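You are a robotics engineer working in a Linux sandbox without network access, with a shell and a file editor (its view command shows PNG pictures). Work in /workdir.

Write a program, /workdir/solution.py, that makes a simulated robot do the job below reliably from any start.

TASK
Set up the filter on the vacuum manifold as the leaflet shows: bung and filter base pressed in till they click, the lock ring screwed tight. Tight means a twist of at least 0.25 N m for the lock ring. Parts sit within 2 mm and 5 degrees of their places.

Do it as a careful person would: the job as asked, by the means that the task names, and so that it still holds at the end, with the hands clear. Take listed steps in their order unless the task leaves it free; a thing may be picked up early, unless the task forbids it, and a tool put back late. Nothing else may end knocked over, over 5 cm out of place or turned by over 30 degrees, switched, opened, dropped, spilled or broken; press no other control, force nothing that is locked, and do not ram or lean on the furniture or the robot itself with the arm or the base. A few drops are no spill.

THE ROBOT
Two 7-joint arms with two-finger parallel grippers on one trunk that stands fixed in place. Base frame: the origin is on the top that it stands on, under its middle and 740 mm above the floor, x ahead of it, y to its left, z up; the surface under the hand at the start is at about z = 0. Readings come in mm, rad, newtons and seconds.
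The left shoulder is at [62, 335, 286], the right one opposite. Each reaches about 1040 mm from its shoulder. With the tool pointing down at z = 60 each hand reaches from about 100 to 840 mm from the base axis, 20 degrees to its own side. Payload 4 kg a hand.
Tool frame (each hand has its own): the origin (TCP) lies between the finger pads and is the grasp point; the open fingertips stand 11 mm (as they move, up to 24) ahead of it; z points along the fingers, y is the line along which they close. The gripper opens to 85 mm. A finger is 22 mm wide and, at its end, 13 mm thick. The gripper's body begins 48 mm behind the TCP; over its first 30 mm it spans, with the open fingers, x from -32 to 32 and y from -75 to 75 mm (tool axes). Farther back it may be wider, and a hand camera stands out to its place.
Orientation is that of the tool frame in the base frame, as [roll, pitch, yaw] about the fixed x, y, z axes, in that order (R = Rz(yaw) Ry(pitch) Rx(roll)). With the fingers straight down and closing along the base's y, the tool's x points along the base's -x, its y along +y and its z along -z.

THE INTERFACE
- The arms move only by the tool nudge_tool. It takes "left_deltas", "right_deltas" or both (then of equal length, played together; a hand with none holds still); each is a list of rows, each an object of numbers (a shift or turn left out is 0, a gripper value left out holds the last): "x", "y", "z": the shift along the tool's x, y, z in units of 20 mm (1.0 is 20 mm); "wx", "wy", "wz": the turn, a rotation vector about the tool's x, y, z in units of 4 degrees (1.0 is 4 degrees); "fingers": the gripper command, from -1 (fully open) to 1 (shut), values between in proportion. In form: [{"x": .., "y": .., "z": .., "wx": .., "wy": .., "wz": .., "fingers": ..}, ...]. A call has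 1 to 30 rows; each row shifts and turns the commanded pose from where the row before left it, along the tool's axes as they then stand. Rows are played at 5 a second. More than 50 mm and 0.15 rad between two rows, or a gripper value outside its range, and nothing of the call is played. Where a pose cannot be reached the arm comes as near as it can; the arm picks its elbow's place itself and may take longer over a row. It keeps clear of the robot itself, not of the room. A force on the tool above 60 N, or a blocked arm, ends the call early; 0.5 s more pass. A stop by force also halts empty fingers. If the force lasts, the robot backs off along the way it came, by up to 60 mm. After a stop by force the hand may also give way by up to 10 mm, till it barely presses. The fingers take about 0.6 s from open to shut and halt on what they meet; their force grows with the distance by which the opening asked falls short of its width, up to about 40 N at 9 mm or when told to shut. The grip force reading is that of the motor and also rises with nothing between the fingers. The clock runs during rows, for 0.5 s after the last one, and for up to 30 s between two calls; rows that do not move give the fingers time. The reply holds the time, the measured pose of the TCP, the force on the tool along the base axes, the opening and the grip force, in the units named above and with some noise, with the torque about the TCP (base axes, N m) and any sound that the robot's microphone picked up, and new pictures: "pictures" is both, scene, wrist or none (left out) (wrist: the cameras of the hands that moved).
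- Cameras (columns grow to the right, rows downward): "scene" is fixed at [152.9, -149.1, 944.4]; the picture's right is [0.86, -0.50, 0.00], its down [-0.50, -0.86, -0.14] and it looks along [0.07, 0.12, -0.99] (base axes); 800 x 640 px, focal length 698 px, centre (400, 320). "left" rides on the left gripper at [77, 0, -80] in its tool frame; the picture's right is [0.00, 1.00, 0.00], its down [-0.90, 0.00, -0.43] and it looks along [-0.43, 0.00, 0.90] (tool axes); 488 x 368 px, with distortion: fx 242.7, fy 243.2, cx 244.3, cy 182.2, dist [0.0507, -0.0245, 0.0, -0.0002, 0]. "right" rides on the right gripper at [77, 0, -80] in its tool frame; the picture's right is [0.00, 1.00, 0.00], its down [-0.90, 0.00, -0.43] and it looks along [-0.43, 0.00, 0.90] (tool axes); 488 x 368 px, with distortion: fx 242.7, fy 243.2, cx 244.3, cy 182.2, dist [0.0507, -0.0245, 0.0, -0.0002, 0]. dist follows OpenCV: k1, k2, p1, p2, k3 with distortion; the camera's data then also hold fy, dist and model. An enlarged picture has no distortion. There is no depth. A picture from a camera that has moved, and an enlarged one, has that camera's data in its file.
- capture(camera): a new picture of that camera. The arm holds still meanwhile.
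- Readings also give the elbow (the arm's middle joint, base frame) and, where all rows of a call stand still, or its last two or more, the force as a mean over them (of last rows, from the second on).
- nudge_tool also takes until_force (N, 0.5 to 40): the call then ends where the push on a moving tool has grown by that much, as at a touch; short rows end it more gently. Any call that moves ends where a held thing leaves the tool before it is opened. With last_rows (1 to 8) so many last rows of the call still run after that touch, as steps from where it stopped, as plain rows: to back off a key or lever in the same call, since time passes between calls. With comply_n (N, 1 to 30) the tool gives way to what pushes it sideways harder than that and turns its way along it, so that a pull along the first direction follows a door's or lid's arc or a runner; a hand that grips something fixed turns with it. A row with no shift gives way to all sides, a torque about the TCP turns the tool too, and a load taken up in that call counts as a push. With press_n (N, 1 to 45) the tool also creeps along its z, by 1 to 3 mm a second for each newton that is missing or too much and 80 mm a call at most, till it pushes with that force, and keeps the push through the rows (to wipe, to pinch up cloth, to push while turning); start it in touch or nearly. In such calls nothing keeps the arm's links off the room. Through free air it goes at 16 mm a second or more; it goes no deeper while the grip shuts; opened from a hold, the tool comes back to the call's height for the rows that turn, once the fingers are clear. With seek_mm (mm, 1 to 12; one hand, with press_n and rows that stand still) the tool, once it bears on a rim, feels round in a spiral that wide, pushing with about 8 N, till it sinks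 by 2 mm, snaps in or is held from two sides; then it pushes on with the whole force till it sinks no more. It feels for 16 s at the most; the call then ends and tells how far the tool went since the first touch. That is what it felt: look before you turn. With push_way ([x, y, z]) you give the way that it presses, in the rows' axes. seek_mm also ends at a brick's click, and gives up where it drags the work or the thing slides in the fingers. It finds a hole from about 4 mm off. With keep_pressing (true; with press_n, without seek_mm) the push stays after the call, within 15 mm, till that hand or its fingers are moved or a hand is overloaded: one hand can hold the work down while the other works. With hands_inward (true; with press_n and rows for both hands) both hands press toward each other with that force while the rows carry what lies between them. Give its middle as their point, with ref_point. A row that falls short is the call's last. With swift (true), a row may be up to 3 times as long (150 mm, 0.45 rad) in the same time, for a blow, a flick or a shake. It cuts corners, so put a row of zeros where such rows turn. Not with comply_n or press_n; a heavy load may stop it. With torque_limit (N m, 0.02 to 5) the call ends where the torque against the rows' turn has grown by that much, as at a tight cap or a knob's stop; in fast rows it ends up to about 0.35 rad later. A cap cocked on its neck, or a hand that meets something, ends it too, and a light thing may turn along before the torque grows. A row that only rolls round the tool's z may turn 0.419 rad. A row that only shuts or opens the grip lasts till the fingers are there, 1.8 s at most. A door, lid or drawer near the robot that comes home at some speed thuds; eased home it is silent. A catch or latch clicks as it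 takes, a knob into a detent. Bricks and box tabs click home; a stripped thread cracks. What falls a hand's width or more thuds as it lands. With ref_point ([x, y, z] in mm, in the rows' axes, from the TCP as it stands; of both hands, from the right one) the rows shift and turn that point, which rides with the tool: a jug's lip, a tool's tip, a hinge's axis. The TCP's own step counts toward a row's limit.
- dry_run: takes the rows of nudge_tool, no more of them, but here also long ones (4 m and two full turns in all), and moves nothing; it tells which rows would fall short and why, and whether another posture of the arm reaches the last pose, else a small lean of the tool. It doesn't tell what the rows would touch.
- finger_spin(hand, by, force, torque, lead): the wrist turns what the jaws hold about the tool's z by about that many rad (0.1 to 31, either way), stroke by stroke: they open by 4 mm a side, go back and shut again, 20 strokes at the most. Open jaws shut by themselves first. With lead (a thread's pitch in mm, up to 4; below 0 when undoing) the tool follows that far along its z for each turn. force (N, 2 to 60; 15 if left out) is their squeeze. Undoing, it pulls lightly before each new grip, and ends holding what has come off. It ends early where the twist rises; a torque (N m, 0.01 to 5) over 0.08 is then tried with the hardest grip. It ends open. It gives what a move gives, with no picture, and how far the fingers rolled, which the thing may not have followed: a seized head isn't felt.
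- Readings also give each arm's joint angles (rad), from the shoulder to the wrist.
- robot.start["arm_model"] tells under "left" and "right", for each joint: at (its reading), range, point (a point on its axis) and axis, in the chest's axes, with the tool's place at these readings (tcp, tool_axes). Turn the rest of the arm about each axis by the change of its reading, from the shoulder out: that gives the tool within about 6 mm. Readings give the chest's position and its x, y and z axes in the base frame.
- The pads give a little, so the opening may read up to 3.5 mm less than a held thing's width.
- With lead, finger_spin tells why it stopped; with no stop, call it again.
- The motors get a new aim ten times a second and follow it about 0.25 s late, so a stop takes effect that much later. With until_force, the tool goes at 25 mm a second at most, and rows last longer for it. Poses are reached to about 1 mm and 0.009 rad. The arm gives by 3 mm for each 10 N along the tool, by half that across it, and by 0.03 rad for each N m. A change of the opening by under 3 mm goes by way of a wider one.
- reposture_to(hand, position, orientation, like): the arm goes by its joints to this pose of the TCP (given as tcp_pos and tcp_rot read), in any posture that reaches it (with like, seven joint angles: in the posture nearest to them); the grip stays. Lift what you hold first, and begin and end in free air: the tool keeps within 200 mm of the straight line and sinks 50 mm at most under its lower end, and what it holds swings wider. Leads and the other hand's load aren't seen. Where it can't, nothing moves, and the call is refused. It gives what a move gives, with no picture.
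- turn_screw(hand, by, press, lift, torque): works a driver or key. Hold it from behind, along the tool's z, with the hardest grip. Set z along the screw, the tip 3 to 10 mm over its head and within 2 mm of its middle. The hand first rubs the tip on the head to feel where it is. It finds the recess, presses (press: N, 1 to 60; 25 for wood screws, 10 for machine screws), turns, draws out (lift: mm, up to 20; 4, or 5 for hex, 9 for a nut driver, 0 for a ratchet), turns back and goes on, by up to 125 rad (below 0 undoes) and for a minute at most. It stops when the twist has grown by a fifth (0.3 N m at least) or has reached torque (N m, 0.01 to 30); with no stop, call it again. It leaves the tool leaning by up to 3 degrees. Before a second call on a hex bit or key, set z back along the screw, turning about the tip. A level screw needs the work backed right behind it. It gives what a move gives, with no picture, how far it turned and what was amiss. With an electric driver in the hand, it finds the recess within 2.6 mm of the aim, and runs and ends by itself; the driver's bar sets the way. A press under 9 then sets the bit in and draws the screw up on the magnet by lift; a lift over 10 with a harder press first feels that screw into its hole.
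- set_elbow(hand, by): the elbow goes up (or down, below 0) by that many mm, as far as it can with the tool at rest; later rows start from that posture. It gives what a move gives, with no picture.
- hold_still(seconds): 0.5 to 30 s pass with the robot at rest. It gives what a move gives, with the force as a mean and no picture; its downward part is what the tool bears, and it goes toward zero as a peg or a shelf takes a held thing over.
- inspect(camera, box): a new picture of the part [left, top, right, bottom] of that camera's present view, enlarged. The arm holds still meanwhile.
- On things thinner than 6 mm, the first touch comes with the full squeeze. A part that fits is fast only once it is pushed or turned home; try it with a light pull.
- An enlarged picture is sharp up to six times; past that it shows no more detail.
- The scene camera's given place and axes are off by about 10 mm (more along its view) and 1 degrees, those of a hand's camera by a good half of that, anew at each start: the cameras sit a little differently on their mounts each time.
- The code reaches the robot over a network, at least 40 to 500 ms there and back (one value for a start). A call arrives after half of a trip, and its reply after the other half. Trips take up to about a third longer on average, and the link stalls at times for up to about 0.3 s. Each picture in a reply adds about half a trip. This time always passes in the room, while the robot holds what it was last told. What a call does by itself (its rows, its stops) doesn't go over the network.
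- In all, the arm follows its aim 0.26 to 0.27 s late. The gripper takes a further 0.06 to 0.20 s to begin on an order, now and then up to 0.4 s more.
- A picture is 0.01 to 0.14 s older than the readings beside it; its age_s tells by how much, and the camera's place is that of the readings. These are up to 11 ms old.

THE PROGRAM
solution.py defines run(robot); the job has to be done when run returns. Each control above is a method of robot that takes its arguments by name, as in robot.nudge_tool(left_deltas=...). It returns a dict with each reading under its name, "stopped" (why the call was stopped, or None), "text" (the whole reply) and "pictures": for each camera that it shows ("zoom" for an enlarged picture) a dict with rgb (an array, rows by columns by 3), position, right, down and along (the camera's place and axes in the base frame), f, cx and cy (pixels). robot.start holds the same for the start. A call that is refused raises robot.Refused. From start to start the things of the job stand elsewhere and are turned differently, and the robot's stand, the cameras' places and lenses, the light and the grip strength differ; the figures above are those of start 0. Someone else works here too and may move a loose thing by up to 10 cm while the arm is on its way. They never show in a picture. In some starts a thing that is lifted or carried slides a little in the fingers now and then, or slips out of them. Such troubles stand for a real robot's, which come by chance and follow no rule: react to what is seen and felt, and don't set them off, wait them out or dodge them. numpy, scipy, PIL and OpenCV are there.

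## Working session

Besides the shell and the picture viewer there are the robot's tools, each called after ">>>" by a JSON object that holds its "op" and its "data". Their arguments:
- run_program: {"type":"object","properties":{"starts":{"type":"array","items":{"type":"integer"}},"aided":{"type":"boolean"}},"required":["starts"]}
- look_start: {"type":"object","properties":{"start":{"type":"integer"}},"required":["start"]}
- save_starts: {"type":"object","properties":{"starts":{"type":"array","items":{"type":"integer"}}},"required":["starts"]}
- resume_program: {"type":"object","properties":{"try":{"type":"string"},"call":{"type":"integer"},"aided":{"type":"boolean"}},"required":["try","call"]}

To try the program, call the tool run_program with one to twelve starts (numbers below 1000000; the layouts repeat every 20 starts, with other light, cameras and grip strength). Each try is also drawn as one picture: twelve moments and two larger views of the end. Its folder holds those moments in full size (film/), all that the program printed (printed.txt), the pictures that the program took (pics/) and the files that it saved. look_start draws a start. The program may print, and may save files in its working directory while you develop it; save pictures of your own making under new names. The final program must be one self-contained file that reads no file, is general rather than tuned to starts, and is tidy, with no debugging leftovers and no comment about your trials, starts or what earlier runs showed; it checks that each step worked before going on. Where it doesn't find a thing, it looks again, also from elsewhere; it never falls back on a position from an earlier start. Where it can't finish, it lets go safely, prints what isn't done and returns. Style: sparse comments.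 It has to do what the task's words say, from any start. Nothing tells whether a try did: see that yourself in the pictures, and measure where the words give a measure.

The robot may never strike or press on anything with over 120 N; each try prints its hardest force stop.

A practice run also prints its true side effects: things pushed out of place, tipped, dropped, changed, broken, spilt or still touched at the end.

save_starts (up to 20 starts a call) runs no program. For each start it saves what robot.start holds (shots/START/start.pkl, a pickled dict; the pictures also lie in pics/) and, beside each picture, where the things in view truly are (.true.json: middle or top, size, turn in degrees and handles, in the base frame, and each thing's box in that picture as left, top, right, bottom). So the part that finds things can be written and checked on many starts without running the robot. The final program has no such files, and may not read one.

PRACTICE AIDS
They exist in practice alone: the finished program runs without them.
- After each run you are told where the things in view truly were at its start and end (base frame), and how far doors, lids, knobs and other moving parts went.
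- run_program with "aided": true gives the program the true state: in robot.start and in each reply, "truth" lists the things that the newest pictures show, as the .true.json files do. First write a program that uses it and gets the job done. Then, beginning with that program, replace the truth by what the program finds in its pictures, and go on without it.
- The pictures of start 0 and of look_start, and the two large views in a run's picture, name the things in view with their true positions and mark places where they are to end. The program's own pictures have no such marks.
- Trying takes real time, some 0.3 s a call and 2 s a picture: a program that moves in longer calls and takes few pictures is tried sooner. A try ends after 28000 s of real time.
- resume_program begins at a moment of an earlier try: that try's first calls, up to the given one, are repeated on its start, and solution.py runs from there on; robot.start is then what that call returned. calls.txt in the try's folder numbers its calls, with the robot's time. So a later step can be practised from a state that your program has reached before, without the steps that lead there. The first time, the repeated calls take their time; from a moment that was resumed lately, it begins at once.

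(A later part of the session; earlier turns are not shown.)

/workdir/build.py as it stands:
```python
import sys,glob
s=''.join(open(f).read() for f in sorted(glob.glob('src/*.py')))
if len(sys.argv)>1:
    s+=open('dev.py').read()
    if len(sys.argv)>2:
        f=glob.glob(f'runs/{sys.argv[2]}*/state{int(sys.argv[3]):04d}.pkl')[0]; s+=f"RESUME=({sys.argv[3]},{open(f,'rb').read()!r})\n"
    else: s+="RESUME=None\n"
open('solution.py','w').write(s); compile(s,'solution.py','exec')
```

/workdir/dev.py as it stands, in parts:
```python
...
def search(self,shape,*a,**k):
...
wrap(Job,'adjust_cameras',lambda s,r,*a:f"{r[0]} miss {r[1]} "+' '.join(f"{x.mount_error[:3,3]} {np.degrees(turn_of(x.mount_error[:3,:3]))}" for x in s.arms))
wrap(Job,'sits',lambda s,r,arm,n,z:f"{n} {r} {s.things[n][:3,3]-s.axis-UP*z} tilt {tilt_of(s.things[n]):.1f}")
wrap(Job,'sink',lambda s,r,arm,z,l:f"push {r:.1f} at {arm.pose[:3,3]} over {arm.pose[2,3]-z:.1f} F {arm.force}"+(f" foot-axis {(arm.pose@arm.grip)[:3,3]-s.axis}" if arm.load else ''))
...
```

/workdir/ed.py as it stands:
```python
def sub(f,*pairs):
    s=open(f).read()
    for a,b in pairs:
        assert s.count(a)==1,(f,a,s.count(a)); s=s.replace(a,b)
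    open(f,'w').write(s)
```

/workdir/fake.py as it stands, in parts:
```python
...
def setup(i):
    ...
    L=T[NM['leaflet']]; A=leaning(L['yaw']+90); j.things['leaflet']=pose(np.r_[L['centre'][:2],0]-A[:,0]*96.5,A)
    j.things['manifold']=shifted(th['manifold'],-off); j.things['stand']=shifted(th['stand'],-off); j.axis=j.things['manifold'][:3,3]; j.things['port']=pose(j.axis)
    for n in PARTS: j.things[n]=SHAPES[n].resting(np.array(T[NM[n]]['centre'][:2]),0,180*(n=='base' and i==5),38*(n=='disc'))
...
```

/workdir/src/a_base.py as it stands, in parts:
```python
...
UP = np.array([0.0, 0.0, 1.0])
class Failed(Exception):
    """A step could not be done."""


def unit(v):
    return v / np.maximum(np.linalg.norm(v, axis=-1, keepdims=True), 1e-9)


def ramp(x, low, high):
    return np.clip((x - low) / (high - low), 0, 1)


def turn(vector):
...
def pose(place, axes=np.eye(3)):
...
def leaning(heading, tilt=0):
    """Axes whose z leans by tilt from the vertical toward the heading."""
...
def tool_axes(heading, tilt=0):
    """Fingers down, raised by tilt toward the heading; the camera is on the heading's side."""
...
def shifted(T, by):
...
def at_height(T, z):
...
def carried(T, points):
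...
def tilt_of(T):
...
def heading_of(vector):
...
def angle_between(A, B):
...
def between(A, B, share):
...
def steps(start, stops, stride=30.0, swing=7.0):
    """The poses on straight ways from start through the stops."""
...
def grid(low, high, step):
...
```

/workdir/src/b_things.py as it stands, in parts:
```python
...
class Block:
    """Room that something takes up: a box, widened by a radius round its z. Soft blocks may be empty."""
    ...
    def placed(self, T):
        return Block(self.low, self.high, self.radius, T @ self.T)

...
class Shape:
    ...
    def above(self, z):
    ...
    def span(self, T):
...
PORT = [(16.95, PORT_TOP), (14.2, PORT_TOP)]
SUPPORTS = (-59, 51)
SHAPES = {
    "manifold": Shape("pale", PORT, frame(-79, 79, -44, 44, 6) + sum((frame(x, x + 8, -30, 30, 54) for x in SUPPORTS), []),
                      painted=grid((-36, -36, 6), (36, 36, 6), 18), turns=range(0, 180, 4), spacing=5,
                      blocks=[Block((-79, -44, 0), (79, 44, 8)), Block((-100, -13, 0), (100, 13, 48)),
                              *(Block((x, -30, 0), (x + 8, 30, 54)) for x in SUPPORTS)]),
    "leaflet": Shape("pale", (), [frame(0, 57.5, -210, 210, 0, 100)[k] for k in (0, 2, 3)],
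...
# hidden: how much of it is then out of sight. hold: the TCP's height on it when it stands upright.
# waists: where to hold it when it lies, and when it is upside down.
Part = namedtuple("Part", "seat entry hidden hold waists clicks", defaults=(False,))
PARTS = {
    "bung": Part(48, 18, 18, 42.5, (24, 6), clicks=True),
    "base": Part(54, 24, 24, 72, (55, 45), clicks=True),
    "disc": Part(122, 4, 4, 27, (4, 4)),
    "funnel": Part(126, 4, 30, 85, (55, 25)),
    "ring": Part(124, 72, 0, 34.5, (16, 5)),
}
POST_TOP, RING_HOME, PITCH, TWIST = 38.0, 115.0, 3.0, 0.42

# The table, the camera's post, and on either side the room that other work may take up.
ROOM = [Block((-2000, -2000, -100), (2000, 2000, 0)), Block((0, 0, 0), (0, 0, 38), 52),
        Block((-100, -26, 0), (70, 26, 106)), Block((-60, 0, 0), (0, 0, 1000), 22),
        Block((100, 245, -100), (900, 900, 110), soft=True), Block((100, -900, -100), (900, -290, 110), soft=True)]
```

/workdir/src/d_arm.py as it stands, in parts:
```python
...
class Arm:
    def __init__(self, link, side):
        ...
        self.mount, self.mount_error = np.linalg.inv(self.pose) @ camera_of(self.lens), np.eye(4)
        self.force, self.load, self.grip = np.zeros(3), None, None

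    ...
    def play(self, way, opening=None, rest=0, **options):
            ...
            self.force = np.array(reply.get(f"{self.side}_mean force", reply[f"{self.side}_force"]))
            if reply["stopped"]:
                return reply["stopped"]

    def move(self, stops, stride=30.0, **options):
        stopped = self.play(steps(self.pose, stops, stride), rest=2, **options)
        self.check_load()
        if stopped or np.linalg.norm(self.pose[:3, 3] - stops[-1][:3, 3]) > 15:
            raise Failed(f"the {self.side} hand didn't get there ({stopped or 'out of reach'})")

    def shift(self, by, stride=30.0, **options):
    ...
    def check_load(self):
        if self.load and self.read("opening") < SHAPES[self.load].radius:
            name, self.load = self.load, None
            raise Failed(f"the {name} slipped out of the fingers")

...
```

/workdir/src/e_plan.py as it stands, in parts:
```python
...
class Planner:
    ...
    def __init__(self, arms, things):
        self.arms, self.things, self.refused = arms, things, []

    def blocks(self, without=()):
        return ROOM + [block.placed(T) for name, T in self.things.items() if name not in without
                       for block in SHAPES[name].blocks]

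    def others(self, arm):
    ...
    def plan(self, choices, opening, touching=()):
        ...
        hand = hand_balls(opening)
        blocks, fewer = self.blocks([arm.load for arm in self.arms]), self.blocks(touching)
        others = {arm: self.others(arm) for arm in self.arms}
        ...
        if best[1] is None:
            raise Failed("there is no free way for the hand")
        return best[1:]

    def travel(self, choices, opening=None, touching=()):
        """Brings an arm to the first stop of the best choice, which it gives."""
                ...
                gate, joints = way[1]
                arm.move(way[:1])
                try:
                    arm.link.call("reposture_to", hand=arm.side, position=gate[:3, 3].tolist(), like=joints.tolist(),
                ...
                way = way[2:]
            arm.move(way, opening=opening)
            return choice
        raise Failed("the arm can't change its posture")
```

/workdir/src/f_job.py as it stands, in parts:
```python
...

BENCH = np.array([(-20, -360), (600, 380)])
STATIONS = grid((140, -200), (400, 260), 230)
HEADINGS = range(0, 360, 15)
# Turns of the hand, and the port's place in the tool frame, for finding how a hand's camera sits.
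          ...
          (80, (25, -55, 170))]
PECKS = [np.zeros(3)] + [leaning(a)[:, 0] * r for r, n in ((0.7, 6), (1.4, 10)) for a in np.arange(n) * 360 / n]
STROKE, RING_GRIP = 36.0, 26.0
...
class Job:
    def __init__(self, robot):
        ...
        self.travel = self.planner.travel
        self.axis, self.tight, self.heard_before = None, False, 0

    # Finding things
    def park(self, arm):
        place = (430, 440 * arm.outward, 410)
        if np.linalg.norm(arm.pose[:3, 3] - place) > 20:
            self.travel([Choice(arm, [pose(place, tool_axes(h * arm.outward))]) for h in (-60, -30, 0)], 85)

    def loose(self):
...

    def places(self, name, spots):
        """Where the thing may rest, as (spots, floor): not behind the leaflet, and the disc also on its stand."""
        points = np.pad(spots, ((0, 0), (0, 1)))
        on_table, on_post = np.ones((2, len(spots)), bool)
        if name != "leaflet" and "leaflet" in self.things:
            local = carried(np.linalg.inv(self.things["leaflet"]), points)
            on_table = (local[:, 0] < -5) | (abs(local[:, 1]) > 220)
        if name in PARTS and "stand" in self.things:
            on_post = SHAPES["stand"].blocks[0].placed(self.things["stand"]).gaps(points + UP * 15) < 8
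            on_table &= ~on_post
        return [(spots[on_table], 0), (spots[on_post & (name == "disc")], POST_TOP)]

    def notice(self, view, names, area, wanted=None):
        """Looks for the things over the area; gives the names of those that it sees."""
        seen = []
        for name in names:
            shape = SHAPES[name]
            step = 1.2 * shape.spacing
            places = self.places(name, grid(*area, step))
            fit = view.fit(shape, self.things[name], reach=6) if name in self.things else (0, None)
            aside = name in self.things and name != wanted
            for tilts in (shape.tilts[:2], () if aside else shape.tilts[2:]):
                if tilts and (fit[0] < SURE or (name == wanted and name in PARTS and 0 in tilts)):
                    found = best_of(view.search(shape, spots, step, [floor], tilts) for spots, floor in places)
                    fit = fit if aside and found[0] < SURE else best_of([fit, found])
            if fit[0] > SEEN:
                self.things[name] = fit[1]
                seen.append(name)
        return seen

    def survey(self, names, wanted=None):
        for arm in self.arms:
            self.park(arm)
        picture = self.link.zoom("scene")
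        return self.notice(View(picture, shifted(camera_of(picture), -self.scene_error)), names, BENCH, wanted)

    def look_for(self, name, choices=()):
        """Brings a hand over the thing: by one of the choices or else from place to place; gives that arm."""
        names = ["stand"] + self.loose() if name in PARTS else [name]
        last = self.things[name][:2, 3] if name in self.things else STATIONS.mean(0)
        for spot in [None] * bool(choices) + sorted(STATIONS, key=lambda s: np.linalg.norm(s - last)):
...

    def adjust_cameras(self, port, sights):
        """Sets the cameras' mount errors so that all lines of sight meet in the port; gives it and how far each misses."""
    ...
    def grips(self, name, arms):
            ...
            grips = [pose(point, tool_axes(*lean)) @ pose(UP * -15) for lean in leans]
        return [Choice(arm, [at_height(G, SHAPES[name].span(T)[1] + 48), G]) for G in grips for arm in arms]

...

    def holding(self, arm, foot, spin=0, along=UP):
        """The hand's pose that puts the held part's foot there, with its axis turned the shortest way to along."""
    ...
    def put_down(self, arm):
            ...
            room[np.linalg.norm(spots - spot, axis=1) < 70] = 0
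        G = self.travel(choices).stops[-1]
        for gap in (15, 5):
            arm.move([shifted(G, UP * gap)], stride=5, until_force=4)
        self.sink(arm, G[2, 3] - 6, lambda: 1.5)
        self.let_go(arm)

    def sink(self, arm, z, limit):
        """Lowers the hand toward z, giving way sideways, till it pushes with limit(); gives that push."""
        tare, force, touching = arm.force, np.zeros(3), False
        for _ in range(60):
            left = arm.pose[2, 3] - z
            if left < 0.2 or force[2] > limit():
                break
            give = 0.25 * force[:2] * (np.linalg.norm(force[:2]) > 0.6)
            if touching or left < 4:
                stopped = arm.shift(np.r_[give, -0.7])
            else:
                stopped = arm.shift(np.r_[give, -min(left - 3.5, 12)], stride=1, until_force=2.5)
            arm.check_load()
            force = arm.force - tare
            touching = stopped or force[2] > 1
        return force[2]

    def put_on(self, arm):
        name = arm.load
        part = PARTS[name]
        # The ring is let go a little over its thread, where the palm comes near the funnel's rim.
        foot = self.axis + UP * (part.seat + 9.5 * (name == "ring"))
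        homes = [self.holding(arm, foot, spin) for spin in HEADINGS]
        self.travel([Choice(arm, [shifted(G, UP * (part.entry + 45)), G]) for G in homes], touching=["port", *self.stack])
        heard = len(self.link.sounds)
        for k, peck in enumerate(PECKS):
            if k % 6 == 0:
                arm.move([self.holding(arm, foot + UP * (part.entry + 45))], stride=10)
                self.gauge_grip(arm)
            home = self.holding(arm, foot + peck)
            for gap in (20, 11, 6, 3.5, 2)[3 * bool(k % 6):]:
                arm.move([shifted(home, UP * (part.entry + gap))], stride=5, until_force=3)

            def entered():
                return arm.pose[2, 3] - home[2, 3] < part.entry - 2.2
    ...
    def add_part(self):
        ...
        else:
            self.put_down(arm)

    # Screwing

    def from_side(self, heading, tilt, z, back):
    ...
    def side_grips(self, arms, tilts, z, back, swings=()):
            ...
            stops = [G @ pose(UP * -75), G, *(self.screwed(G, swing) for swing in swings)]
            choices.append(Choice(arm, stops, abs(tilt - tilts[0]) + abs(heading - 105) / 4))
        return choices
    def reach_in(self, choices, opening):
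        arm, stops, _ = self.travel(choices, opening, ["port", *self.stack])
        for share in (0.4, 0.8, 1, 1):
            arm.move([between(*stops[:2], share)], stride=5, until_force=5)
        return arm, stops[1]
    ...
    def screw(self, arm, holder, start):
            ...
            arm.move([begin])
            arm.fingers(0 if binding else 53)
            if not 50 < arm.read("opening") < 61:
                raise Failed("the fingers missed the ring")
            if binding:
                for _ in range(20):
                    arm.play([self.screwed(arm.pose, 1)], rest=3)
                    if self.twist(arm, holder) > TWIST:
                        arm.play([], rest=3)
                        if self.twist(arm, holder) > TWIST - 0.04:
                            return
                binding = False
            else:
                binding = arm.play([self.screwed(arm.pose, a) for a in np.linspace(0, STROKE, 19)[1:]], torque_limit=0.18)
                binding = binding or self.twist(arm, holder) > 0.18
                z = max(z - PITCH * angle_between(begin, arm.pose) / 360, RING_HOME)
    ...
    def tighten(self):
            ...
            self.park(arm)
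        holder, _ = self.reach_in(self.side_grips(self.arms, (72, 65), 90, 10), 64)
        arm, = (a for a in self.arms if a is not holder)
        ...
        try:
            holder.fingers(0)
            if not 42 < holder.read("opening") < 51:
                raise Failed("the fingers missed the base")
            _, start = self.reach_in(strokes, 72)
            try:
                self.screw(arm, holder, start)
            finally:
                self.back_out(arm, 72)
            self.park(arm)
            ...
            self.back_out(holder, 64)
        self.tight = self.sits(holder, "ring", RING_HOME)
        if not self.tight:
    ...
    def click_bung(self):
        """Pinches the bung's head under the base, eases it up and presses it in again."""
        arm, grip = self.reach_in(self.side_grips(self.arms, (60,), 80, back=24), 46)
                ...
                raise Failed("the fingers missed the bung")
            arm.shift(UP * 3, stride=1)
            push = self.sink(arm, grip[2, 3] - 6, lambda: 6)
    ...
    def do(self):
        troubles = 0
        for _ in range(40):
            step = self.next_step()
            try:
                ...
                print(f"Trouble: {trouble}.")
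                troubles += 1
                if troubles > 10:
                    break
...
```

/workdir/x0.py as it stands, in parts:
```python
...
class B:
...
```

```bash
cd /workdir && cp -r src tmp/src_036 && cat > e2.py <<'E'
from ed import sub
sub('src/a_base.py',('''    """A step could not be done."""
''','''    """A step could not be done."""


class NoWay(Failed):
    """The arm has no free way to go where it should."""


class Stopped(Failed):
    """The arm met something on its way."""
'''))
sub('src/b_things.py',
('return Block(self.low, self.high, self.radius, T @ self.T)','return Block(self.low, self.high, self.radius, T @ self.T, self.soft)'),
('''SUPPORTS = (-59, 51)
''','''SUPPORTS = (-59, 51)
# The manifold's y points to the wall behind it. Other work may take up the bench on either side.
SURROUNDINGS = [Block((-2000, 385, -100), (2000, 2000, 2000)),
                *(Block((x, -2000, -100), (x + 1000, 2000, z), soft=True)
                  for far, z in ((285, 110), (440, 270)) for x in (far, -far - 1000))]
'''),
('turns=range(0, 180, 4), spacing=5,\n                      blocks=[Block((-79','turns=range(-180, 0, 4), spacing=5,\n                      blocks=[Block((-79'),
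('''*(Block((x, -30, 0), (x + 8, 30, 54)) for x in SUPPORTS)]),''','''*(Block((x, -30, 0), (x + 8, 30, 54)) for x in SUPPORTS), *SURROUNDINGS]),'''),
('''POST_TOP, RING_HOME, PITCH, TWIST = 38.0, 115.0, 3.0, 0.42

# The table, the camera's post, and on either side the room that other work may take up.
''','''PLATE_TOP, STAND_TOP, POST_TOP = 6.0, 30.0, 38.0
RING_HOME, PITCH, TWIST = 115.0, 3.0, 0.38

# The table and the robot's own stand.
'''),
('''Block((-60, 0, 0), (0, 0, 1000), 22),
        Block((100, 245, -100), (900, 900, 110), soft=True), Block((100, -900, -100), (900, -290, 110), soft=True)]''','''Block((-60, 0, 0), (0, 0, 1000), 22)]'''),
)
sub('src/d_arm.py',
('self.force, self.load, self.grip = np.zeros(3), None, None','self.force, self.load, self.grip, self.width = np.zeros(3), None, None, None'),
('''            if reply["stopped"]:
                return reply["stopped"]
''','''            self.check_load()
            if reply["stopped"]:
                return reply["stopped"]
'''),
('''        self.check_load()
        if stopped or np.linalg.norm(self.pose[:3, 3] - stops[-1][:3, 3]) > 15:
            raise Failed(f"the {self.side} hand didn't get there ({stopped or 'out of reach'})")
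''','''        if stopped:
            raise Stopped(f"the {self.side} arm met something ({stopped})")
        if np.linalg.norm(self.pose[:3, 3] - stops[-1][:3, 3]) > 15:
            raise Failed(f"the {self.side} hand didn't get there")
'''),
('''        if self.load and self.read("opening") < SHAPES[self.load].radius:
            name, self.load = self.load, None
''','''        if self.load and self.read("opening") < self.width - 5:
            name, self.load = self.load, None
            self.fingers(self.width + 12)
'''),
)
sub('src/e_plan.py',
('self.arms, self.things, self.refused = arms, things, []','self.arms, self.things, self.refused, self.bumps = arms, things, [], []'),
('''        return ROOM + [block.placed(T) for name, T in self.things.items() if name not in without
                       for block in SHAPES[name].blocks]
''','''        return ROOM + self.bumps + [block.placed(T) for name, T in self.things.items() if name not in without
                                    for block in SHAPES[name].blocks]
'''),
('raise Failed("there is no free way for the hand")','raise NoWay("there is no free way for the hand")'),
('''    def travel(self, choices, opening=None, touching=()):''','''    def follow(self, arm, stops, opening=None):
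        """Moves through what should be free air. If it isn't, the arm backs off and keeps away from that place."""
        way = [arm.pose] + steps(arm.pose, stops)
        try:
            arm.move(stops, opening=opening)
        except Stopped:
            k = np.argmin([np.linalg.norm((T - arm.pose)[:3, 3]) + angle_between(T, arm.pose) for T in way])
            self.bumps.append(Block((0, 0, -80), (0, 0, -80), 5, way[min(k + 1, len(way) - 1)]))
            arm.play(steps(arm.pose, way[max(k - 2, 0):k][::-1], 10), rest=2)
            raise

    def withdraw(self, arm):
        """Draws the hand back along its fingers till it is clear of everything."""
        hand, blocks = hand_balls(arm.read("opening")), self.blocks()
        for back in range(0, 151, 15):
            T = arm.pose @ pose(UP * -back)
            if crowding(balls_at(T, hand), blocks, self.others(arm)) < np.inf:
                return arm.move([T], stride=10) if back else None

    def travel(self, choices, opening=None, touching=()):'''),
('                arm.move(way[:1])\n','                self.follow(arm, way[:1])\n'),
('            arm.move(way, opening=opening)\n            return choice\n        raise Failed(','            self.follow(arm, way, opening)\n            return choice\n        raise NoWay('),
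)
sub('src/f_job.py',
('''BENCH = np.array([(-20, -360), (600, 380)])
STATIONS = grid((140, -200), (400, 260), 230)
''','''BENCH, REACH = np.array([(-20, -360), (600, 380)]), np.array([(-100, -620), (740, 620)])
STATIONS = grid((120, -430), (560, 450), 220)
PARKS = np.array([(430, 440, 410), (400, 330, 410), (350, 240, 410), (280, 200, 410)])
'''),
('PECKS = [np.zeros(3)] + [','PECKS = [np.zeros(3)] * 2 + ['),
('''        self.axis, self.tight, self.heard_before = None, False, 0
''','''        self.axis, self.tight, self.shaken, self.tried = None, False, False, []
'''),
('''        place = (430, 440 * arm.outward, 410)
        if np.linalg.norm(arm.pose[:3, 3] - place) > 20:
            self.travel([Choice(arm, [pose(place, tool_axes(h * arm.outward))]) for h in (-60, -30, 0)], 85)
''','''        """Takes the hand out of the way; it stays near the trunk as long as the room isn't known."""
        places = PARKS[0 if "manifold" in self.things else -1:] * (1, arm.outward, 1)
        if np.linalg.norm(places - arm.pose[:3, 3], axis=1).min() > 20:
            self.travel([Choice(arm, [pose(place, tool_axes(h * arm.outward))], 40 * k)
                         for k, place in enumerate(places) for h in (-60, -30, 0)], 85)
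'''),
)
s=open('src/f_job.py').read()
def cut(a,b,new):
    global s
    i=s.index(a); j=s.index(b,i); s=s[:i]+new+s[j:]
cut('    def places(self','    def adjust_cameras','''    def places(self, name, spots):
        """Where the thing may rest, as (spots, floor): on the table in front of the leaflet, or on another thing."""
        points, free, raised = np.pad(spots, ((0, 0), (0, 1))), np.ones(len(spots), bool), []

        def gaps(other):
            return SHAPES[other].blocks[0].placed(self.things[other]).gaps(points)

        if name != "leaflet" and "leaflet" in self.things:
            local = carried(np.linalg.inv(self.things["leaflet"]), points)
            free = (local[:, 0] < -5) | (abs(local[:, 1]) > 220)
        if name == "stand":
            free &= gaps("manifold") > 25
        if name in PARTS:
            free &= gaps("manifold") > 1e-6
            raised.append((spots[gaps("manifold") < 1], PLATE_TOP))
        if name in PARTS and "stand" in self.things:
            free &= gaps("stand") > 8
            raised.append((spots[gaps("stand") <= 8], POST_TOP if name == "disc" else STAND_TOP))
        if name in self.loose()[:1] and self.shaken:
            on_stack = spots[np.linalg.norm(points - self.axis, axis=1) < 25]
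            raised += [(on_stack, PARTS[name].seat + more) for more in (0, PARTS[name].entry)]
        return [(spots[free], 0)] + raised

    def notice(self, view, names, area, wanted=None):
        """Looks for the things over the area; gives the names of those that it sees."""
        seen = []
        for name in names:
            shape, known = SHAPES[name], self.things.get(name)
            aside = known is not None and name != wanted
            if aside and not (abs(known[:2, 3] - area.mean(0)) < np.ptp(area, axis=0) / 2).all():
                continue
            step = 1.2 * shape.spacing
            places = self.places(name, grid(*area, step))
            fit = (0, None) if known is None else view.fit(shape, known, reach=6)
            for tilts in (shape.tilts[:2], () if aside else shape.tilts[2:]):
                if tilts and (fit[0] < SURE or (name == wanted and name in PARTS and 0 in tilts)):
                    found = best_of(view.search(shape, spots, step, [floor], tilts) for spots, floor in places)
                    fit = fit if aside and found[0] < SURE else best_of([fit, found])
            if fit[0] > SEEN:
                self.things[name] = fit[1]
                seen.append(name)
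        return seen

    def survey(self, names, wanted=None):
        picture = self.link.zoom("scene")
        view = View(picture, shifted(camera_of(picture), -self.scene_error))
        seen = self.notice(view, names, BENCH, wanted)
        return seen + self.notice(view, [wanted], REACH, wanted) if wanted and wanted not in seen else seen

    def look_for(self, name, choices=()):
        """Brings a hand over the thing: by one of the choices or else from place to place; gives that arm."""
        names = ["stand"] + self.loose() if name in PARTS else [name]
        last = self.things[name][:2, 3] if name in self.things else BENCH.mean(0)
        stations = [s for s in STATIONS if "manifold" in self.things or np.linalg.norm(s) < 420]
        for spot in [None] * bool(choices) + sorted(stations, key=lambda s: np.linalg.norm(s - last)):
            if spot is not None:
                arm = self.arms[int(spot[1] < 0)]
                self.park(self.arms[int(spot[1] >= 0)])
                choices = [Choice(arm, [pose((*spot, 290), tool_axes(h))]) for h in HEADINGS[::2]]
            with suppress(NoWay):
                arm = self.travel(choices, 85).arm
                under = at_height(arm.pose @ pose((15, 0, 0)), 0)[:3, 3]
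                if name in self.notice(arm.look(under), names, under[:2] + [[-170], [170]], name):
                    return arm
                self.things.pop(name, None)
        raise Failed(f"the {name} is nowhere to be seen")

    def find_port(self):
        """Finds the port, and by it how the cameras really sit."""
        from_scene = "manifold" in self.survey(["leaflet", "manifold"])
        if not from_scene:
            self.look_for("manifold")
        first_guess = self.things["manifold"][:3, 3]
        port, sights = first_guess + UP * PORT_TOP, []
        for arm, other in (self.arms, self.arms[::-1]):
            self.park(other)
            ahead = heading_of(port - arm.points[1])
            for swing, place in SIGHTS:
                self.travel([Choice(arm, [pose(port, tool_axes(ahead + swing + more)) @ pose(-np.array(place))], abs(more))
                             for more in (0, -20, 20, -40, 40)])
                if not sights:
                    if not self.notice(arm.look(port, 150), ["manifold"], port[:2] + [[-60], [60]], "manifold"):
                        self.look_for("manifold")
                    port = self.things["manifold"][:3, 3] + UP * PORT_TOP
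                view = arm.look(port, 36)
                score, T = view.search(SHAPES["port"], grid(port[:2] - 18, port[:2] + 18, 1.5), 1.5, (-8, -4, 0, 4, 8))
                if T is not None:
                    score, T = view.fit(SHAPES["port"], T, (50, 50, 30, 1e-4, 1e-4, 1), reach=1.2)
                if score > SEEN:
                    sights.append((arm, arm.pose, unit(T[:3, 3] + UP * PORT_TOP - view.eye) @ view.axes))
                    port, misses = self.adjust_cameras(port, sights)
            if not sights or sum(s[0] is arm and miss < 0.6 for s, miss in zip(sights, misses)) < 4:
                raise Failed(f"the {arm.side} hand doesn't see the port well")
        self.axis = port * (1, 1, 0)
        self.things["port"], self.things["manifold"] = pose(self.axis), pose(self.axis, self.things["manifold"][:3, :3])
        self.scene_error = (first_guess - self.axis) * from_scene
        if "leaflet" in self.things:
            self.things["leaflet"] = shifted(self.things["leaflet"], -self.scene_error)

''')
cut('        return [Choice(arm, [at_height(G, SHAPES[name].span(T)[1] + 48), G])','    def holding(','''        costs = [25 * sum(np.linalg.norm((G - old)[:3, 3]) < 15 and abs(G[:3, 1] @ old[:3, 1]) > 0.9 for old in self.tried)
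                 for G in grips]
        return [Choice(arm, [at_height(G, SHAPES[name].span(T)[1] + 48), G], cost)
                for G, cost in zip(grips, costs) for arm in arms]

    def on_stack(self, name):
        return name in self.things and np.linalg.norm(self.things[name][:2, 3] - self.axis[:2]) < 30

    def touching(self, name):
        return [name] + ["port", *self.stack] * int(self.on_stack(name))

    def take(self, name):
        shape = SHAPES[name]
        opening = 2 * shape.radius + 14
        choices = []
        if name in self.things:
            over = at_height(pose(shape.centre(self.things[name])), max(250, shape.span(self.things[name])[1] + 130))[:3, 3]
            choices = [Choice(arm, [pose(over, tool_axes(h))]) for arm in self.arms for h in HEADINGS]
            with suppress(NoWay):
                best = self.planner.plan(self.grips(name, self.arms), opening, self.touching(name))[0]
                choices = [c._replace(cost=angle_between(best.stops[0], c.stops[0]) / 5) for c in choices if c.arm is best.arm]
        arm = self.look_for(name, choices)
        stops = self.travel(self.grips(name, [arm]), opening, self.touching(name)).stops
        self.tried.append(stops[-1])
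        expected = self.things[name]
        view = arm.look(shape.centre(expected), np.hypot(shape.radius, shape.height / 2) + 10)
        score, T = view.fit(shape, expected)
        propped = view.fit(shape, view.fit(shape, T, LOOSE, 6)[1], LOOSE, 2)
        score, T = best_of([(score + 0.12, T), propped])
        if score < SEEN + 0.12:
            raise Failed(f"the {name} is no longer where it was")
        self.things[name] = T
        over, G = (T @ np.linalg.inv(expected) @ stop for stop in stops)
        for share in (0.3, 0.8, 1, 1):
            arm.move([between(over, G, share)], stride=5, until_force=5)
        arm.fingers(0)
        if not 1.4 * shape.radius < arm.read("opening") < 2 * shape.radius + 3:
            arm.fingers(opening)
            raise Failed(f"the fingers missed the {name}")
        held = np.linalg.inv(arm.pose) @ T
        arm.load, arm.width = name, arm.read("opening")
        arm.grip = pose(held[:3, 3] * (1, 0, 1), turn([0, np.arctan2(held[0, 2], held[2, 2]), 0]))
        arm.move([shifted(arm.pose, UP * 15)], stride=5)
        arm.move([shifted(arm.pose, UP * (70 if self.on_stack(name) else 40))])
        return arm

    def gauge_grip(self, arm):
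        """Looks how the part now sits in the fingers, where it may have slid or swung."""
        shape, T = SHAPES[arm.load], arm.pose @ arm.grip
        view = arm.look(shape.centre(T), np.hypot(shape.radius, shape.height / 2) + 15)
        best = (SEEN, T)
        for swings in ((0,), (-0.06, 0.06, -0.14, 0.14)):
            for swing, slid in product(swings if best[0] < SURE else (), range(0, 13, 2)):
                guess = shifted(arm.pose @ pose(UP * 12, turn([0, swing, 0])) @ shifted(arm.grip, UP * -12), UP * -slid)
                best = best_of([best, view.fit(shape, guess, (1, 0.3, 3, 1e-4, 0.01, 1e-4), 2, arm.pose[:3, :3])])
        arm.grip = np.linalg.inv(arm.pose) @ best[1]

''')
cut('        G = self.travel(choices).stops[-1]\n','    # Screwing','''        try:
            G = self.travel(choices).stops[-1]
        except NoWay:
            G = shifted(arm.pose, UP * -shape.span(arm.pose @ arm.grip)[0])
        arm.play(steps(arm.pose, [shifted(G, UP * 8)], 5), rest=3, until_force=3)
        self.sink(arm, G[2, 3] - 6, lambda: 1.5)
        self.let_go(arm)

    def sink(self, arm, z, limit):
        """Lowers the hand toward z, giving way sideways, till it pushes with limit(); gives that push."""
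        tare, force, touching = arm.force.clip(-1, 1), np.zeros(3), False
        for _ in range(60):
            left = arm.pose[2, 3] - z
            if left < 0.2 or force[2] > limit():
                break
            give = 0.25 * force[:2] * (np.linalg.norm(force[:2]) > 0.6)
            if touching or left < 4:
                stopped = arm.shift(np.r_[give, -0.7])
            else:
                stopped = arm.shift(np.r_[give, -min(left - 3.5, 12)], stride=1, until_force=2.5)
            force = arm.force - tare
            touching = stopped or force[2] > 1
        return force[2]

    def insert(self, arm):
        """Lowers the held part onto the stack, feeling round for the way in, and lets go."""
        name, heard = arm.load, len(self.link.sounds)
        part = PARTS[name]
        # The ring is let go a little over its thread, where the palm comes near the funnel's rim.
        foot = self.axis + UP * (part.seat + 9.5 * (name == "ring"))
        homes = [self.holding(arm, foot, spin) for spin in HEADINGS]
        self.travel([Choice(arm, [shifted(G, UP * (part.entry + 45)), G]) for G in homes], touching=["port", *self.stack])
        for k, peck in enumerate(PECKS):
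            afresh = k in (0, 1, 8)
            if afresh:
                arm.move([self.holding(arm, foot + UP * (part.entry + 45))], stride=10)
                self.gauge_grip(arm)
            home = self.holding(arm, foot + peck)
            for gap in (20, 11, 6, 3.5, 2)[0 if afresh else 3:]:
                if arm.play(steps(arm.pose, [shifted(home, UP * (part.entry + gap))], 5), rest=2, until_force=3):
                    break

            def entered():
                return arm.pose[2, 3] - home[2, 3] < part.entry - 2.2

            push = self.sink(arm, home[2, 3] - 1.5 - 3 * part.clicks, lambda: 8 if entered() and part.clicks else 3.5)
            if entered() and ("snap" in self.link.sounds[heard:] if part.clicks else arm.pose[2, 3] - home[2, 3] < 3):
                return self.let_go(arm, push)
            arm.move([at_height(home, max(home[2, 3] + part.entry, arm.pose[2, 3]) + 6)], stride=3)
        arm.move([shifted(arm.pose, UP * 40)], stride=10)
        raise Failed(f"the {name} doesn't go on")

    def put_on(self, arm):
        name, heard = arm.load, len(self.link.sounds)
        try:
            self.insert(arm)
        except Failed:
            # A part that slips over the stack may well fall into its place.
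            if arm.load or np.linalg.norm(arm.pose[:2, 3] - self.axis[:2]) > 70:
                raise
            self.things[name] = pose(self.axis + UP * PARTS[name].seat)
            self.planner.withdraw(arm)
        if not ("snap" in self.link.sounds[heard:] if PARTS[name].clicks else self.sits([arm], name, PARTS[name].seat)):
            raise Failed(f"the {name} doesn't sit right")
        self.stack.append(name)

    def sits(self, arms, name, z):
        """Looks whether the part stands straight on the stack, with its foot at z."""
        top = max(SHAPES[n].span(self.things[n])[1] for n in [name] + self.stack)
        choices = [Choice(arm, [pose(self.axis + UP * (top + 45), tool_axes(h)) @ pose((45, 0, 0))])
                   for arm in arms for h in HEADINGS]
        shape = SHAPES[name].above(PARTS[name].hidden)
        for _ in range(3):
            arm = self.travel(choices, 85).arm
            view = arm.look(self.axis + UP * (z + (shape.height + PARTS[name].hidden) / 2), 50)
            score, T = best_of(view.fit(shape, pose(self.axis + UP * (z + more)), (0.3, 0.3, 5, 0.01, 0.01, 1e-3), 1.5)
                               for more in range(0, 11, 2))
            if score > SEEN:
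                self.things[name] = T
                if abs(T[2, 3] - z) < 1.8 and tilt_of(T) < 4:
                    return True
            choices = [c for c in choices if c.arm is arm and angle_between(c.stops[0], arm.pose) > 50]
        return False

    def add_part(self):
        name = self.loose()[0]
        self.survey(["stand"] + self.loose(), name)
        if self.shaken and self.stack[2:] and not self.on_stack(name):
            top = self.stack[-1]
            if not self.sits(self.arms, top, PARTS[top].seat):
                raise Failed(f"the {self.stack.pop()} has left its place")
            self.clear_hands()
        arm = self.take(name)
        self.shaken, tilt = False, tilt_of(arm.pose @ arm.grip)
        # The base would hardly stay standing on its stem, so it goes from lying straight into the bung.
        if tilt < 45 or (tilt < 135 and name == "base"):
            self.put_on(arm)
        else:
            self.put_down(arm)

''')
cut('''            if binding:
                for _ in range(20):''','''            else:
                binding = arm.play''','''            if binding:
                twists = []
                for _ in range(24):
                    arm.play([self.screwed(arm.pose, 0.8)], rest=3)
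                    twists.append(self.twist(arm, holder))
                    if twists[-1] > 1.4 * TWIST or sum(twist > TWIST for twist in twists) > 1:
                        return
                binding = False
''')
cut('''            arm.shift(UP * 3, stride=1)''','''        finally:
            self.back_out(arm, 46)''','''            for lift in (0, 3):
                if not self.latched():
                    arm.shift(UP * lift, stride=1)
                    push = self.sink(arm, grip[2, 3] - 6, lambda: 6)
                    arm.shift(np.r_[0.3 * arm.force[:2], 0.2 * push])
''')
open('src/f_job.py','w').write(s)
sub('src/f_job.py',
('''        for arm in self.arms:
            self.park(arm)
        holder, _ =''','''        holder, _ ='''),
('self.sits(holder, "ring", RING_HOME)','self.sits([holder], "ring", RING_HOME)'),
('Pinches the bung\'s head under the base, eases it up and presses it in again.','Pinches the bung\'s head under the base and presses it in again, if need be after easing it up.'),
('''                self.put_down(arm)
            self.park(arm)
''','''                self.put_down(arm)
            self.planner.withdraw(arm)
            self.park(arm)
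'''),
('''        troubles = 0
        for _ in range(40):''','''        troubles = 0
        self.survey(["leaflet", "manifold"])
        for _ in range(40):'''),
('''                troubles += 1
''','''                troubles, self.shaken = troubles + 1, True
'''),
)
E
python3 e2.py && python3 build.py dev && grep -n "near_stack\|del self.things\|check_load" src/*.py dev.py
```

```text
src/d_arm.py:125:            self.check_load()
src/d_arm.py:142:    def check_load(self):
```

```bash
cd /workdir && cat > e3.py <<'E'
from ed import sub
sub('src/b_things.py',
('''# waists: where to hold it when it lies, and when it is upside down.
Part = namedtuple("Part", "seat entry hidden hold waists clicks", defaults=(False,))
PARTS = {
    "bung": Part(48, 18, 18, 42.5, (24, 6), clicks=True),
    "base": Part(54, 24, 24, 72, (55, 45), clicks=True),
    "disc": Part(122, 4, 4, 27, (4, 4)),
    "funnel": Part(126, 4, 30, 85, (55, 25)),
    "ring": Part(124, 72, 0, 34.5, (16, 5)),
}''','''# waists: where to hold it when it lies, and when it is upside down. widths: what the opening may then read.
Part = namedtuple("Part", "seat entry hidden hold waists widths clicks", defaults=(False,))
PARTS = {
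    "bung": Part(48, 18, 18, 42.5, (24, 6), (23, 37), clicks=True),
    "base": Part(54, 24, 24, 72, (55, 45), (43, 50), clicks=True),
    "disc": Part(122, 4, 4, 27, (4, 4), (27, 35)),
    "funnel": Part(126, 4, 30, 85, (55, 25), (35, 43)),
    "ring": Part(124, 72, 0, 34.5, (16, 5), (52, 61)),
}'''))
sub('src/d_arm.py',('''    def check_load(self):''','''    def pinch(self, name, opening=0):
        before, (least, most) = self.read("opening"), PARTS[name].widths
        self.fingers(opening)
        if not least < self.read("opening") < most:
            self.fingers(before)
            raise Failed(f"the fingers missed the {name}")

    def check_load(self):'''))
sub('src/e_plan.py',
('''        return ROOM + self.bumps + [block.placed(T) for name, T in self.things.items() if name not in without
                                    for block in SHAPES[name].blocks]
''','''        names = [name for name in self.things if name not in (*without, *(arm.load for arm in self.arms))]
        return ROOM + self.bumps + [block.placed(self.things[name]) for name in names for block in SHAPES[name].blocks]
'''),
('self.blocks([arm.load for arm in self.arms]), self.blocks(touching)','self.blocks(), self.blocks(touching)'))
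sub('src/f_job.py',
('''        self.axis, self.tight, self.shaken, self.tried = None, False, False, []
''','''        self.axis, self.tight, self.shaken = None, False, False
        self.tried, self.mistaken = [], []
'''),
('''            if fit[0] > SEEN:
                self.things[name] = fit[1]''','''            if fit[0] > SURE or (fit[0] > SEEN and all(np.linalg.norm((fit[1] - T)[:2, 3]) > 25 for T in self.mistaken)):
                self.things[name] = fit[1]'''),
('''            raise Failed(f"the {name} is no longer where it was")''','''            self.mistaken.append(self.things.pop(name))
            raise Failed(f"the {name} isn't where it seemed to be")'''),
('''        arm.fingers(0)
        if not 1.4 * shape.radius < arm.read("opening") < 2 * shape.radius + 3:
            arm.fingers(opening)
            raise Failed(f"the fingers missed the {name}")
''','''        arm.pinch(name)
'''),
('''            arm.fingers(0 if binding else 53)
            if not 50 < arm.read("opening") < 61:
                raise Failed("the fingers missed the ring")
''','''            arm.pinch("ring", 0 if binding else 53)
'''),
('''            holder.fingers(0)
            if not 42 < holder.read("opening") < 51:
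                raise Failed("the fingers missed the base")
''','''            holder.pinch("base")
'''),
('''            arm.fingers(0)
            if not 29 < arm.read("opening") < 36:
                raise Failed("the fingers missed the bung")
''','''            arm.pinch("bung")
'''))
sub('dev.py',("lambda s,r,arm,n,z:","lambda s,r,arms,n,z:"))
E
python3 e3.py; python3 build.py dev; python3 mont.py 2 runs/036_start26/v0035_notice.jpg runs/036_start25/film/$(ls runs/036_start25/film | head -1); cat mont.py
```

```text
import sys,glob
from PIL import Image, ImageDraw
def mont(files,cols,out='tmp/a.png',size=None):
    ims=[Image.open(f).convert('RGB') if isinstance(f,str) else Image.fromarray(f) for f in files]
    w,h=size or (max(i.size[0] for i in ims),max(i.size[1] for i in ims))
    im=Image.new('RGB',(w*cols,h*((len(ims)+cols-1)//cols)))
    for k,i in enumerate(ims):
        if size: i=i.resize(size)
        if isinstance(files[k],str): ImageDraw.Draw(i).text((3,3),files[k].split('/')[-1],fill=(255,255,0))
        im.paste(i,((k%cols)*w,(k//cols)*h))
    im.save(out)
if __name__=='__main__':
    mont(sys.argv[2:],int(sys.argv[1]))
```

View /workdir/tmp/a.png

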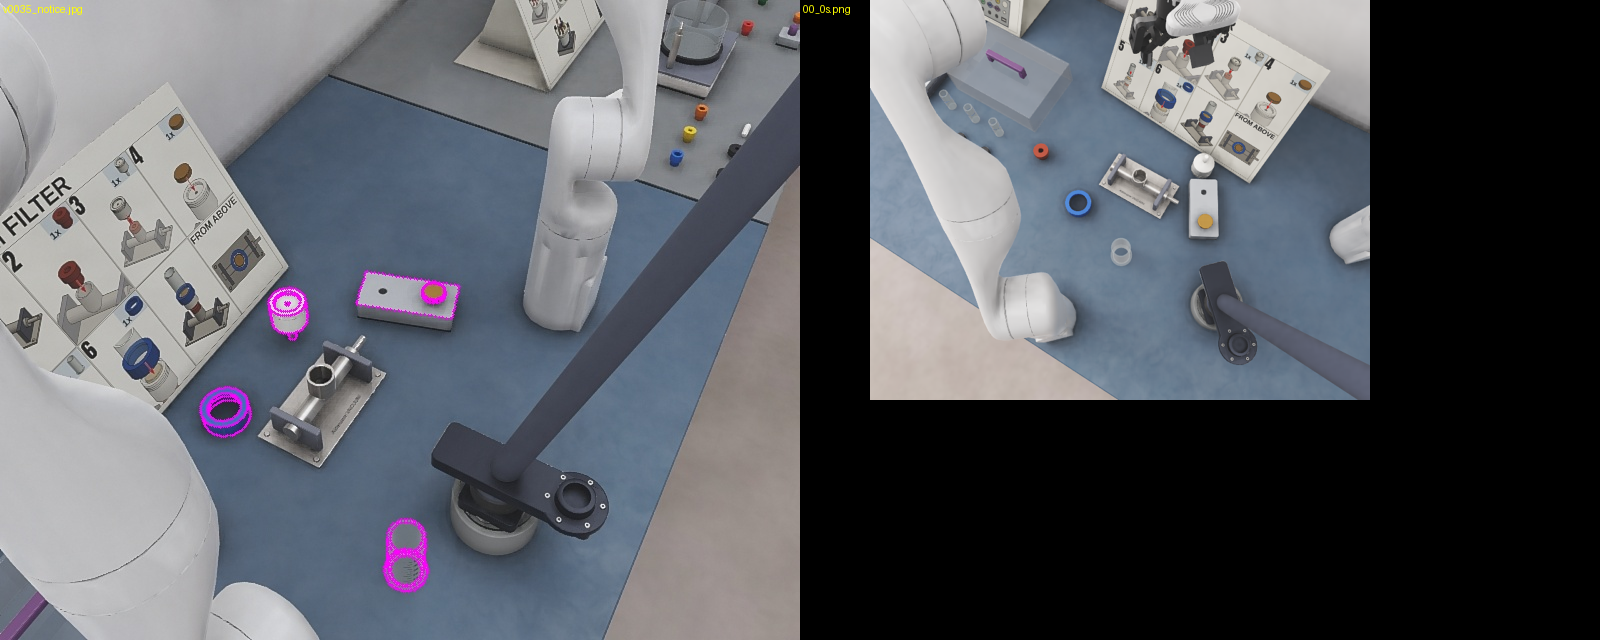

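```bash
cd /workdir && python3 - <<'E'
from ed import sub
sub('fake.py',("j.things['manifold']=shifted(th['manifold'],-off);","M=th['manifold']; M=M if M[0,1]>0 else M@pose((0,0,0),leaning(180)); j.things['manifold']=shifted(M,-off);"))
E
(OMP_NUM_THREADS=1 python3 t13.py 5 6 4 19 0 1 2 3 7 8 > tmp/o1.txt &  OMP_NUM_THREADS=1 python3 t13.py 9 10 11 12 13 14 15 16 17 18 > tmp/o2.txt; wait); cat tmp/o1.txt tmp/o2.txt
```

```text
5 port [295.  86.] hold left h-116/t72 m0.17 screw h122/t52 gap 8 m0.10 click left h-134/t60 7s
6 port [250. -29.] hold right h122/t72 m0.42 screw h-122/t58 gap 7 m0.38 click right h116/t60 7s
4 port [300. 120.] hold left h-116/t72 m0.50 screw h134/t58 gap 7 m0.12 click left h-110/t60 7s
19 port [298.  20.] hold right h116/t72 m0.19 screw h-116/t58 gap 7 m0.41 click left h-104/t60 7s
0 port [353. -34.] hold left h-116/t72 m0.27 screw h134/t58 gap 7 m0.26 click right h104/t60 6s
1 port [351.  69.] hold right h116/t72 m0.56 screw h-98/t58 gap 7 m0.30 click left h-104/t60 6s
2 port [348. -31.] hold left h-116/t72 m0.43 screw h140/t58 gap 7 m0.38 click right h104/t60 6s
3 port [350.  69.] hold right h116/t72 m0.42 screw h-110/t58 gap 7 m0.48 click left h-104/t60 7s
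7 port [348.  71.] hold left h-116/t72 m0.30 screw h134/t58 gap 7 m0.20 click left h-104/t60 8s
8 port [349.  69.] hold right h116/t72 m0.43 screw h-110/t58 gap 7 m0.39 click right h104/t60 8s
9 port [347. -23.] hold left h-116/t72 m0.42 screw h134/t58 gap 7 m0.29 click right h104/t60 8s
10 port [348.  71.] hold right h116/t72 m0.25 screw h-110/t58 gap 7 m0.47 click left h-104/t60 6s
11 port [347. -30.] hold right h116/t72 m0.48 screw h-104/t58 gap 7 m0.42 click right h104/t60 7s
12 port [347. -29.] hold left h-116/t72 m0.23 screw h140/t58 gap 7 m0.38 click right h98/t60 6s
13 port [347.  70.] hold right h116/t72 m0.25 screw h-110/t58 gap 7 m0.47 click left h-104/t60 5s
14 port [347.  71.] hold left h-116/t72 m0.46 screw h134/t58 gap 7 m0.22 click right h104/t60 7s
15 port [350. -30.] hold right h116/t72 m0.44 screw h-104/t58 gap 7 m0.43 click left h-98/t60 7s
16 port [346.  69.] hold left h-116/t72 m0.54 screw h134/t58 gap 7 m0.19 click left h-98/t60 7s
17 port [344.  70.] hold right h116/t72 m0.30 screw h-110/t58 gap 7 m0.20 click right h104/t60 7s
18 port [352.  71.] hold left h-116/t72 m0.50 screw h134/t58 gap 7 m0.32 click left h-104/t60 11s
```

```bash
cd /workdir && python3 - <<'E'
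from ed import sub
sub('src/f_job.py',
('''        costs = [25 * sum(np.linalg.norm((G - old)[:3, 3]) < 15 and abs(G[:3, 1] @ old[:3, 1]) > 0.9 for old in self.tried)
                 for G in grips]
        return [Choice(arm, [at_height(G, SHAPES[name].span(T)[1] + 48), G], cost)
                for G, cost in zip(grips, costs) for arm in arms]
''','''        return [Choice(arm, [at_height(G, SHAPES[name].span(T)[1] + 48), G], self.staleness(G)) for G in grips for arm in arms]

    def staleness(self, G):
        """A cost that makes another attempt differ from those before."""
        return 25 * sum(np.linalg.norm((G - old)[:3, 3]) < 12 and abs(G[:3, 1] @ old[:3, 1]) > 0.93 for old in self.tried)
'''),
('abs(tilt - tilts[0]) + abs(heading - 105) / 4))','abs(tilt - tilts[0]) + abs(heading - 105) / 4 + self.staleness(G)))'),
('''        arm, stops, _ = self.travel(choices, opening, ["port", *self.stack])
''','''        arm, stops, _ = self.travel(choices, opening, ["port", *self.stack])
        self.tried.append(stops[1])
'''))
E
python3 build.py dev; python3 -m pyflakes solution.py 2>/dev/null | head
```

```text
(no output)
```

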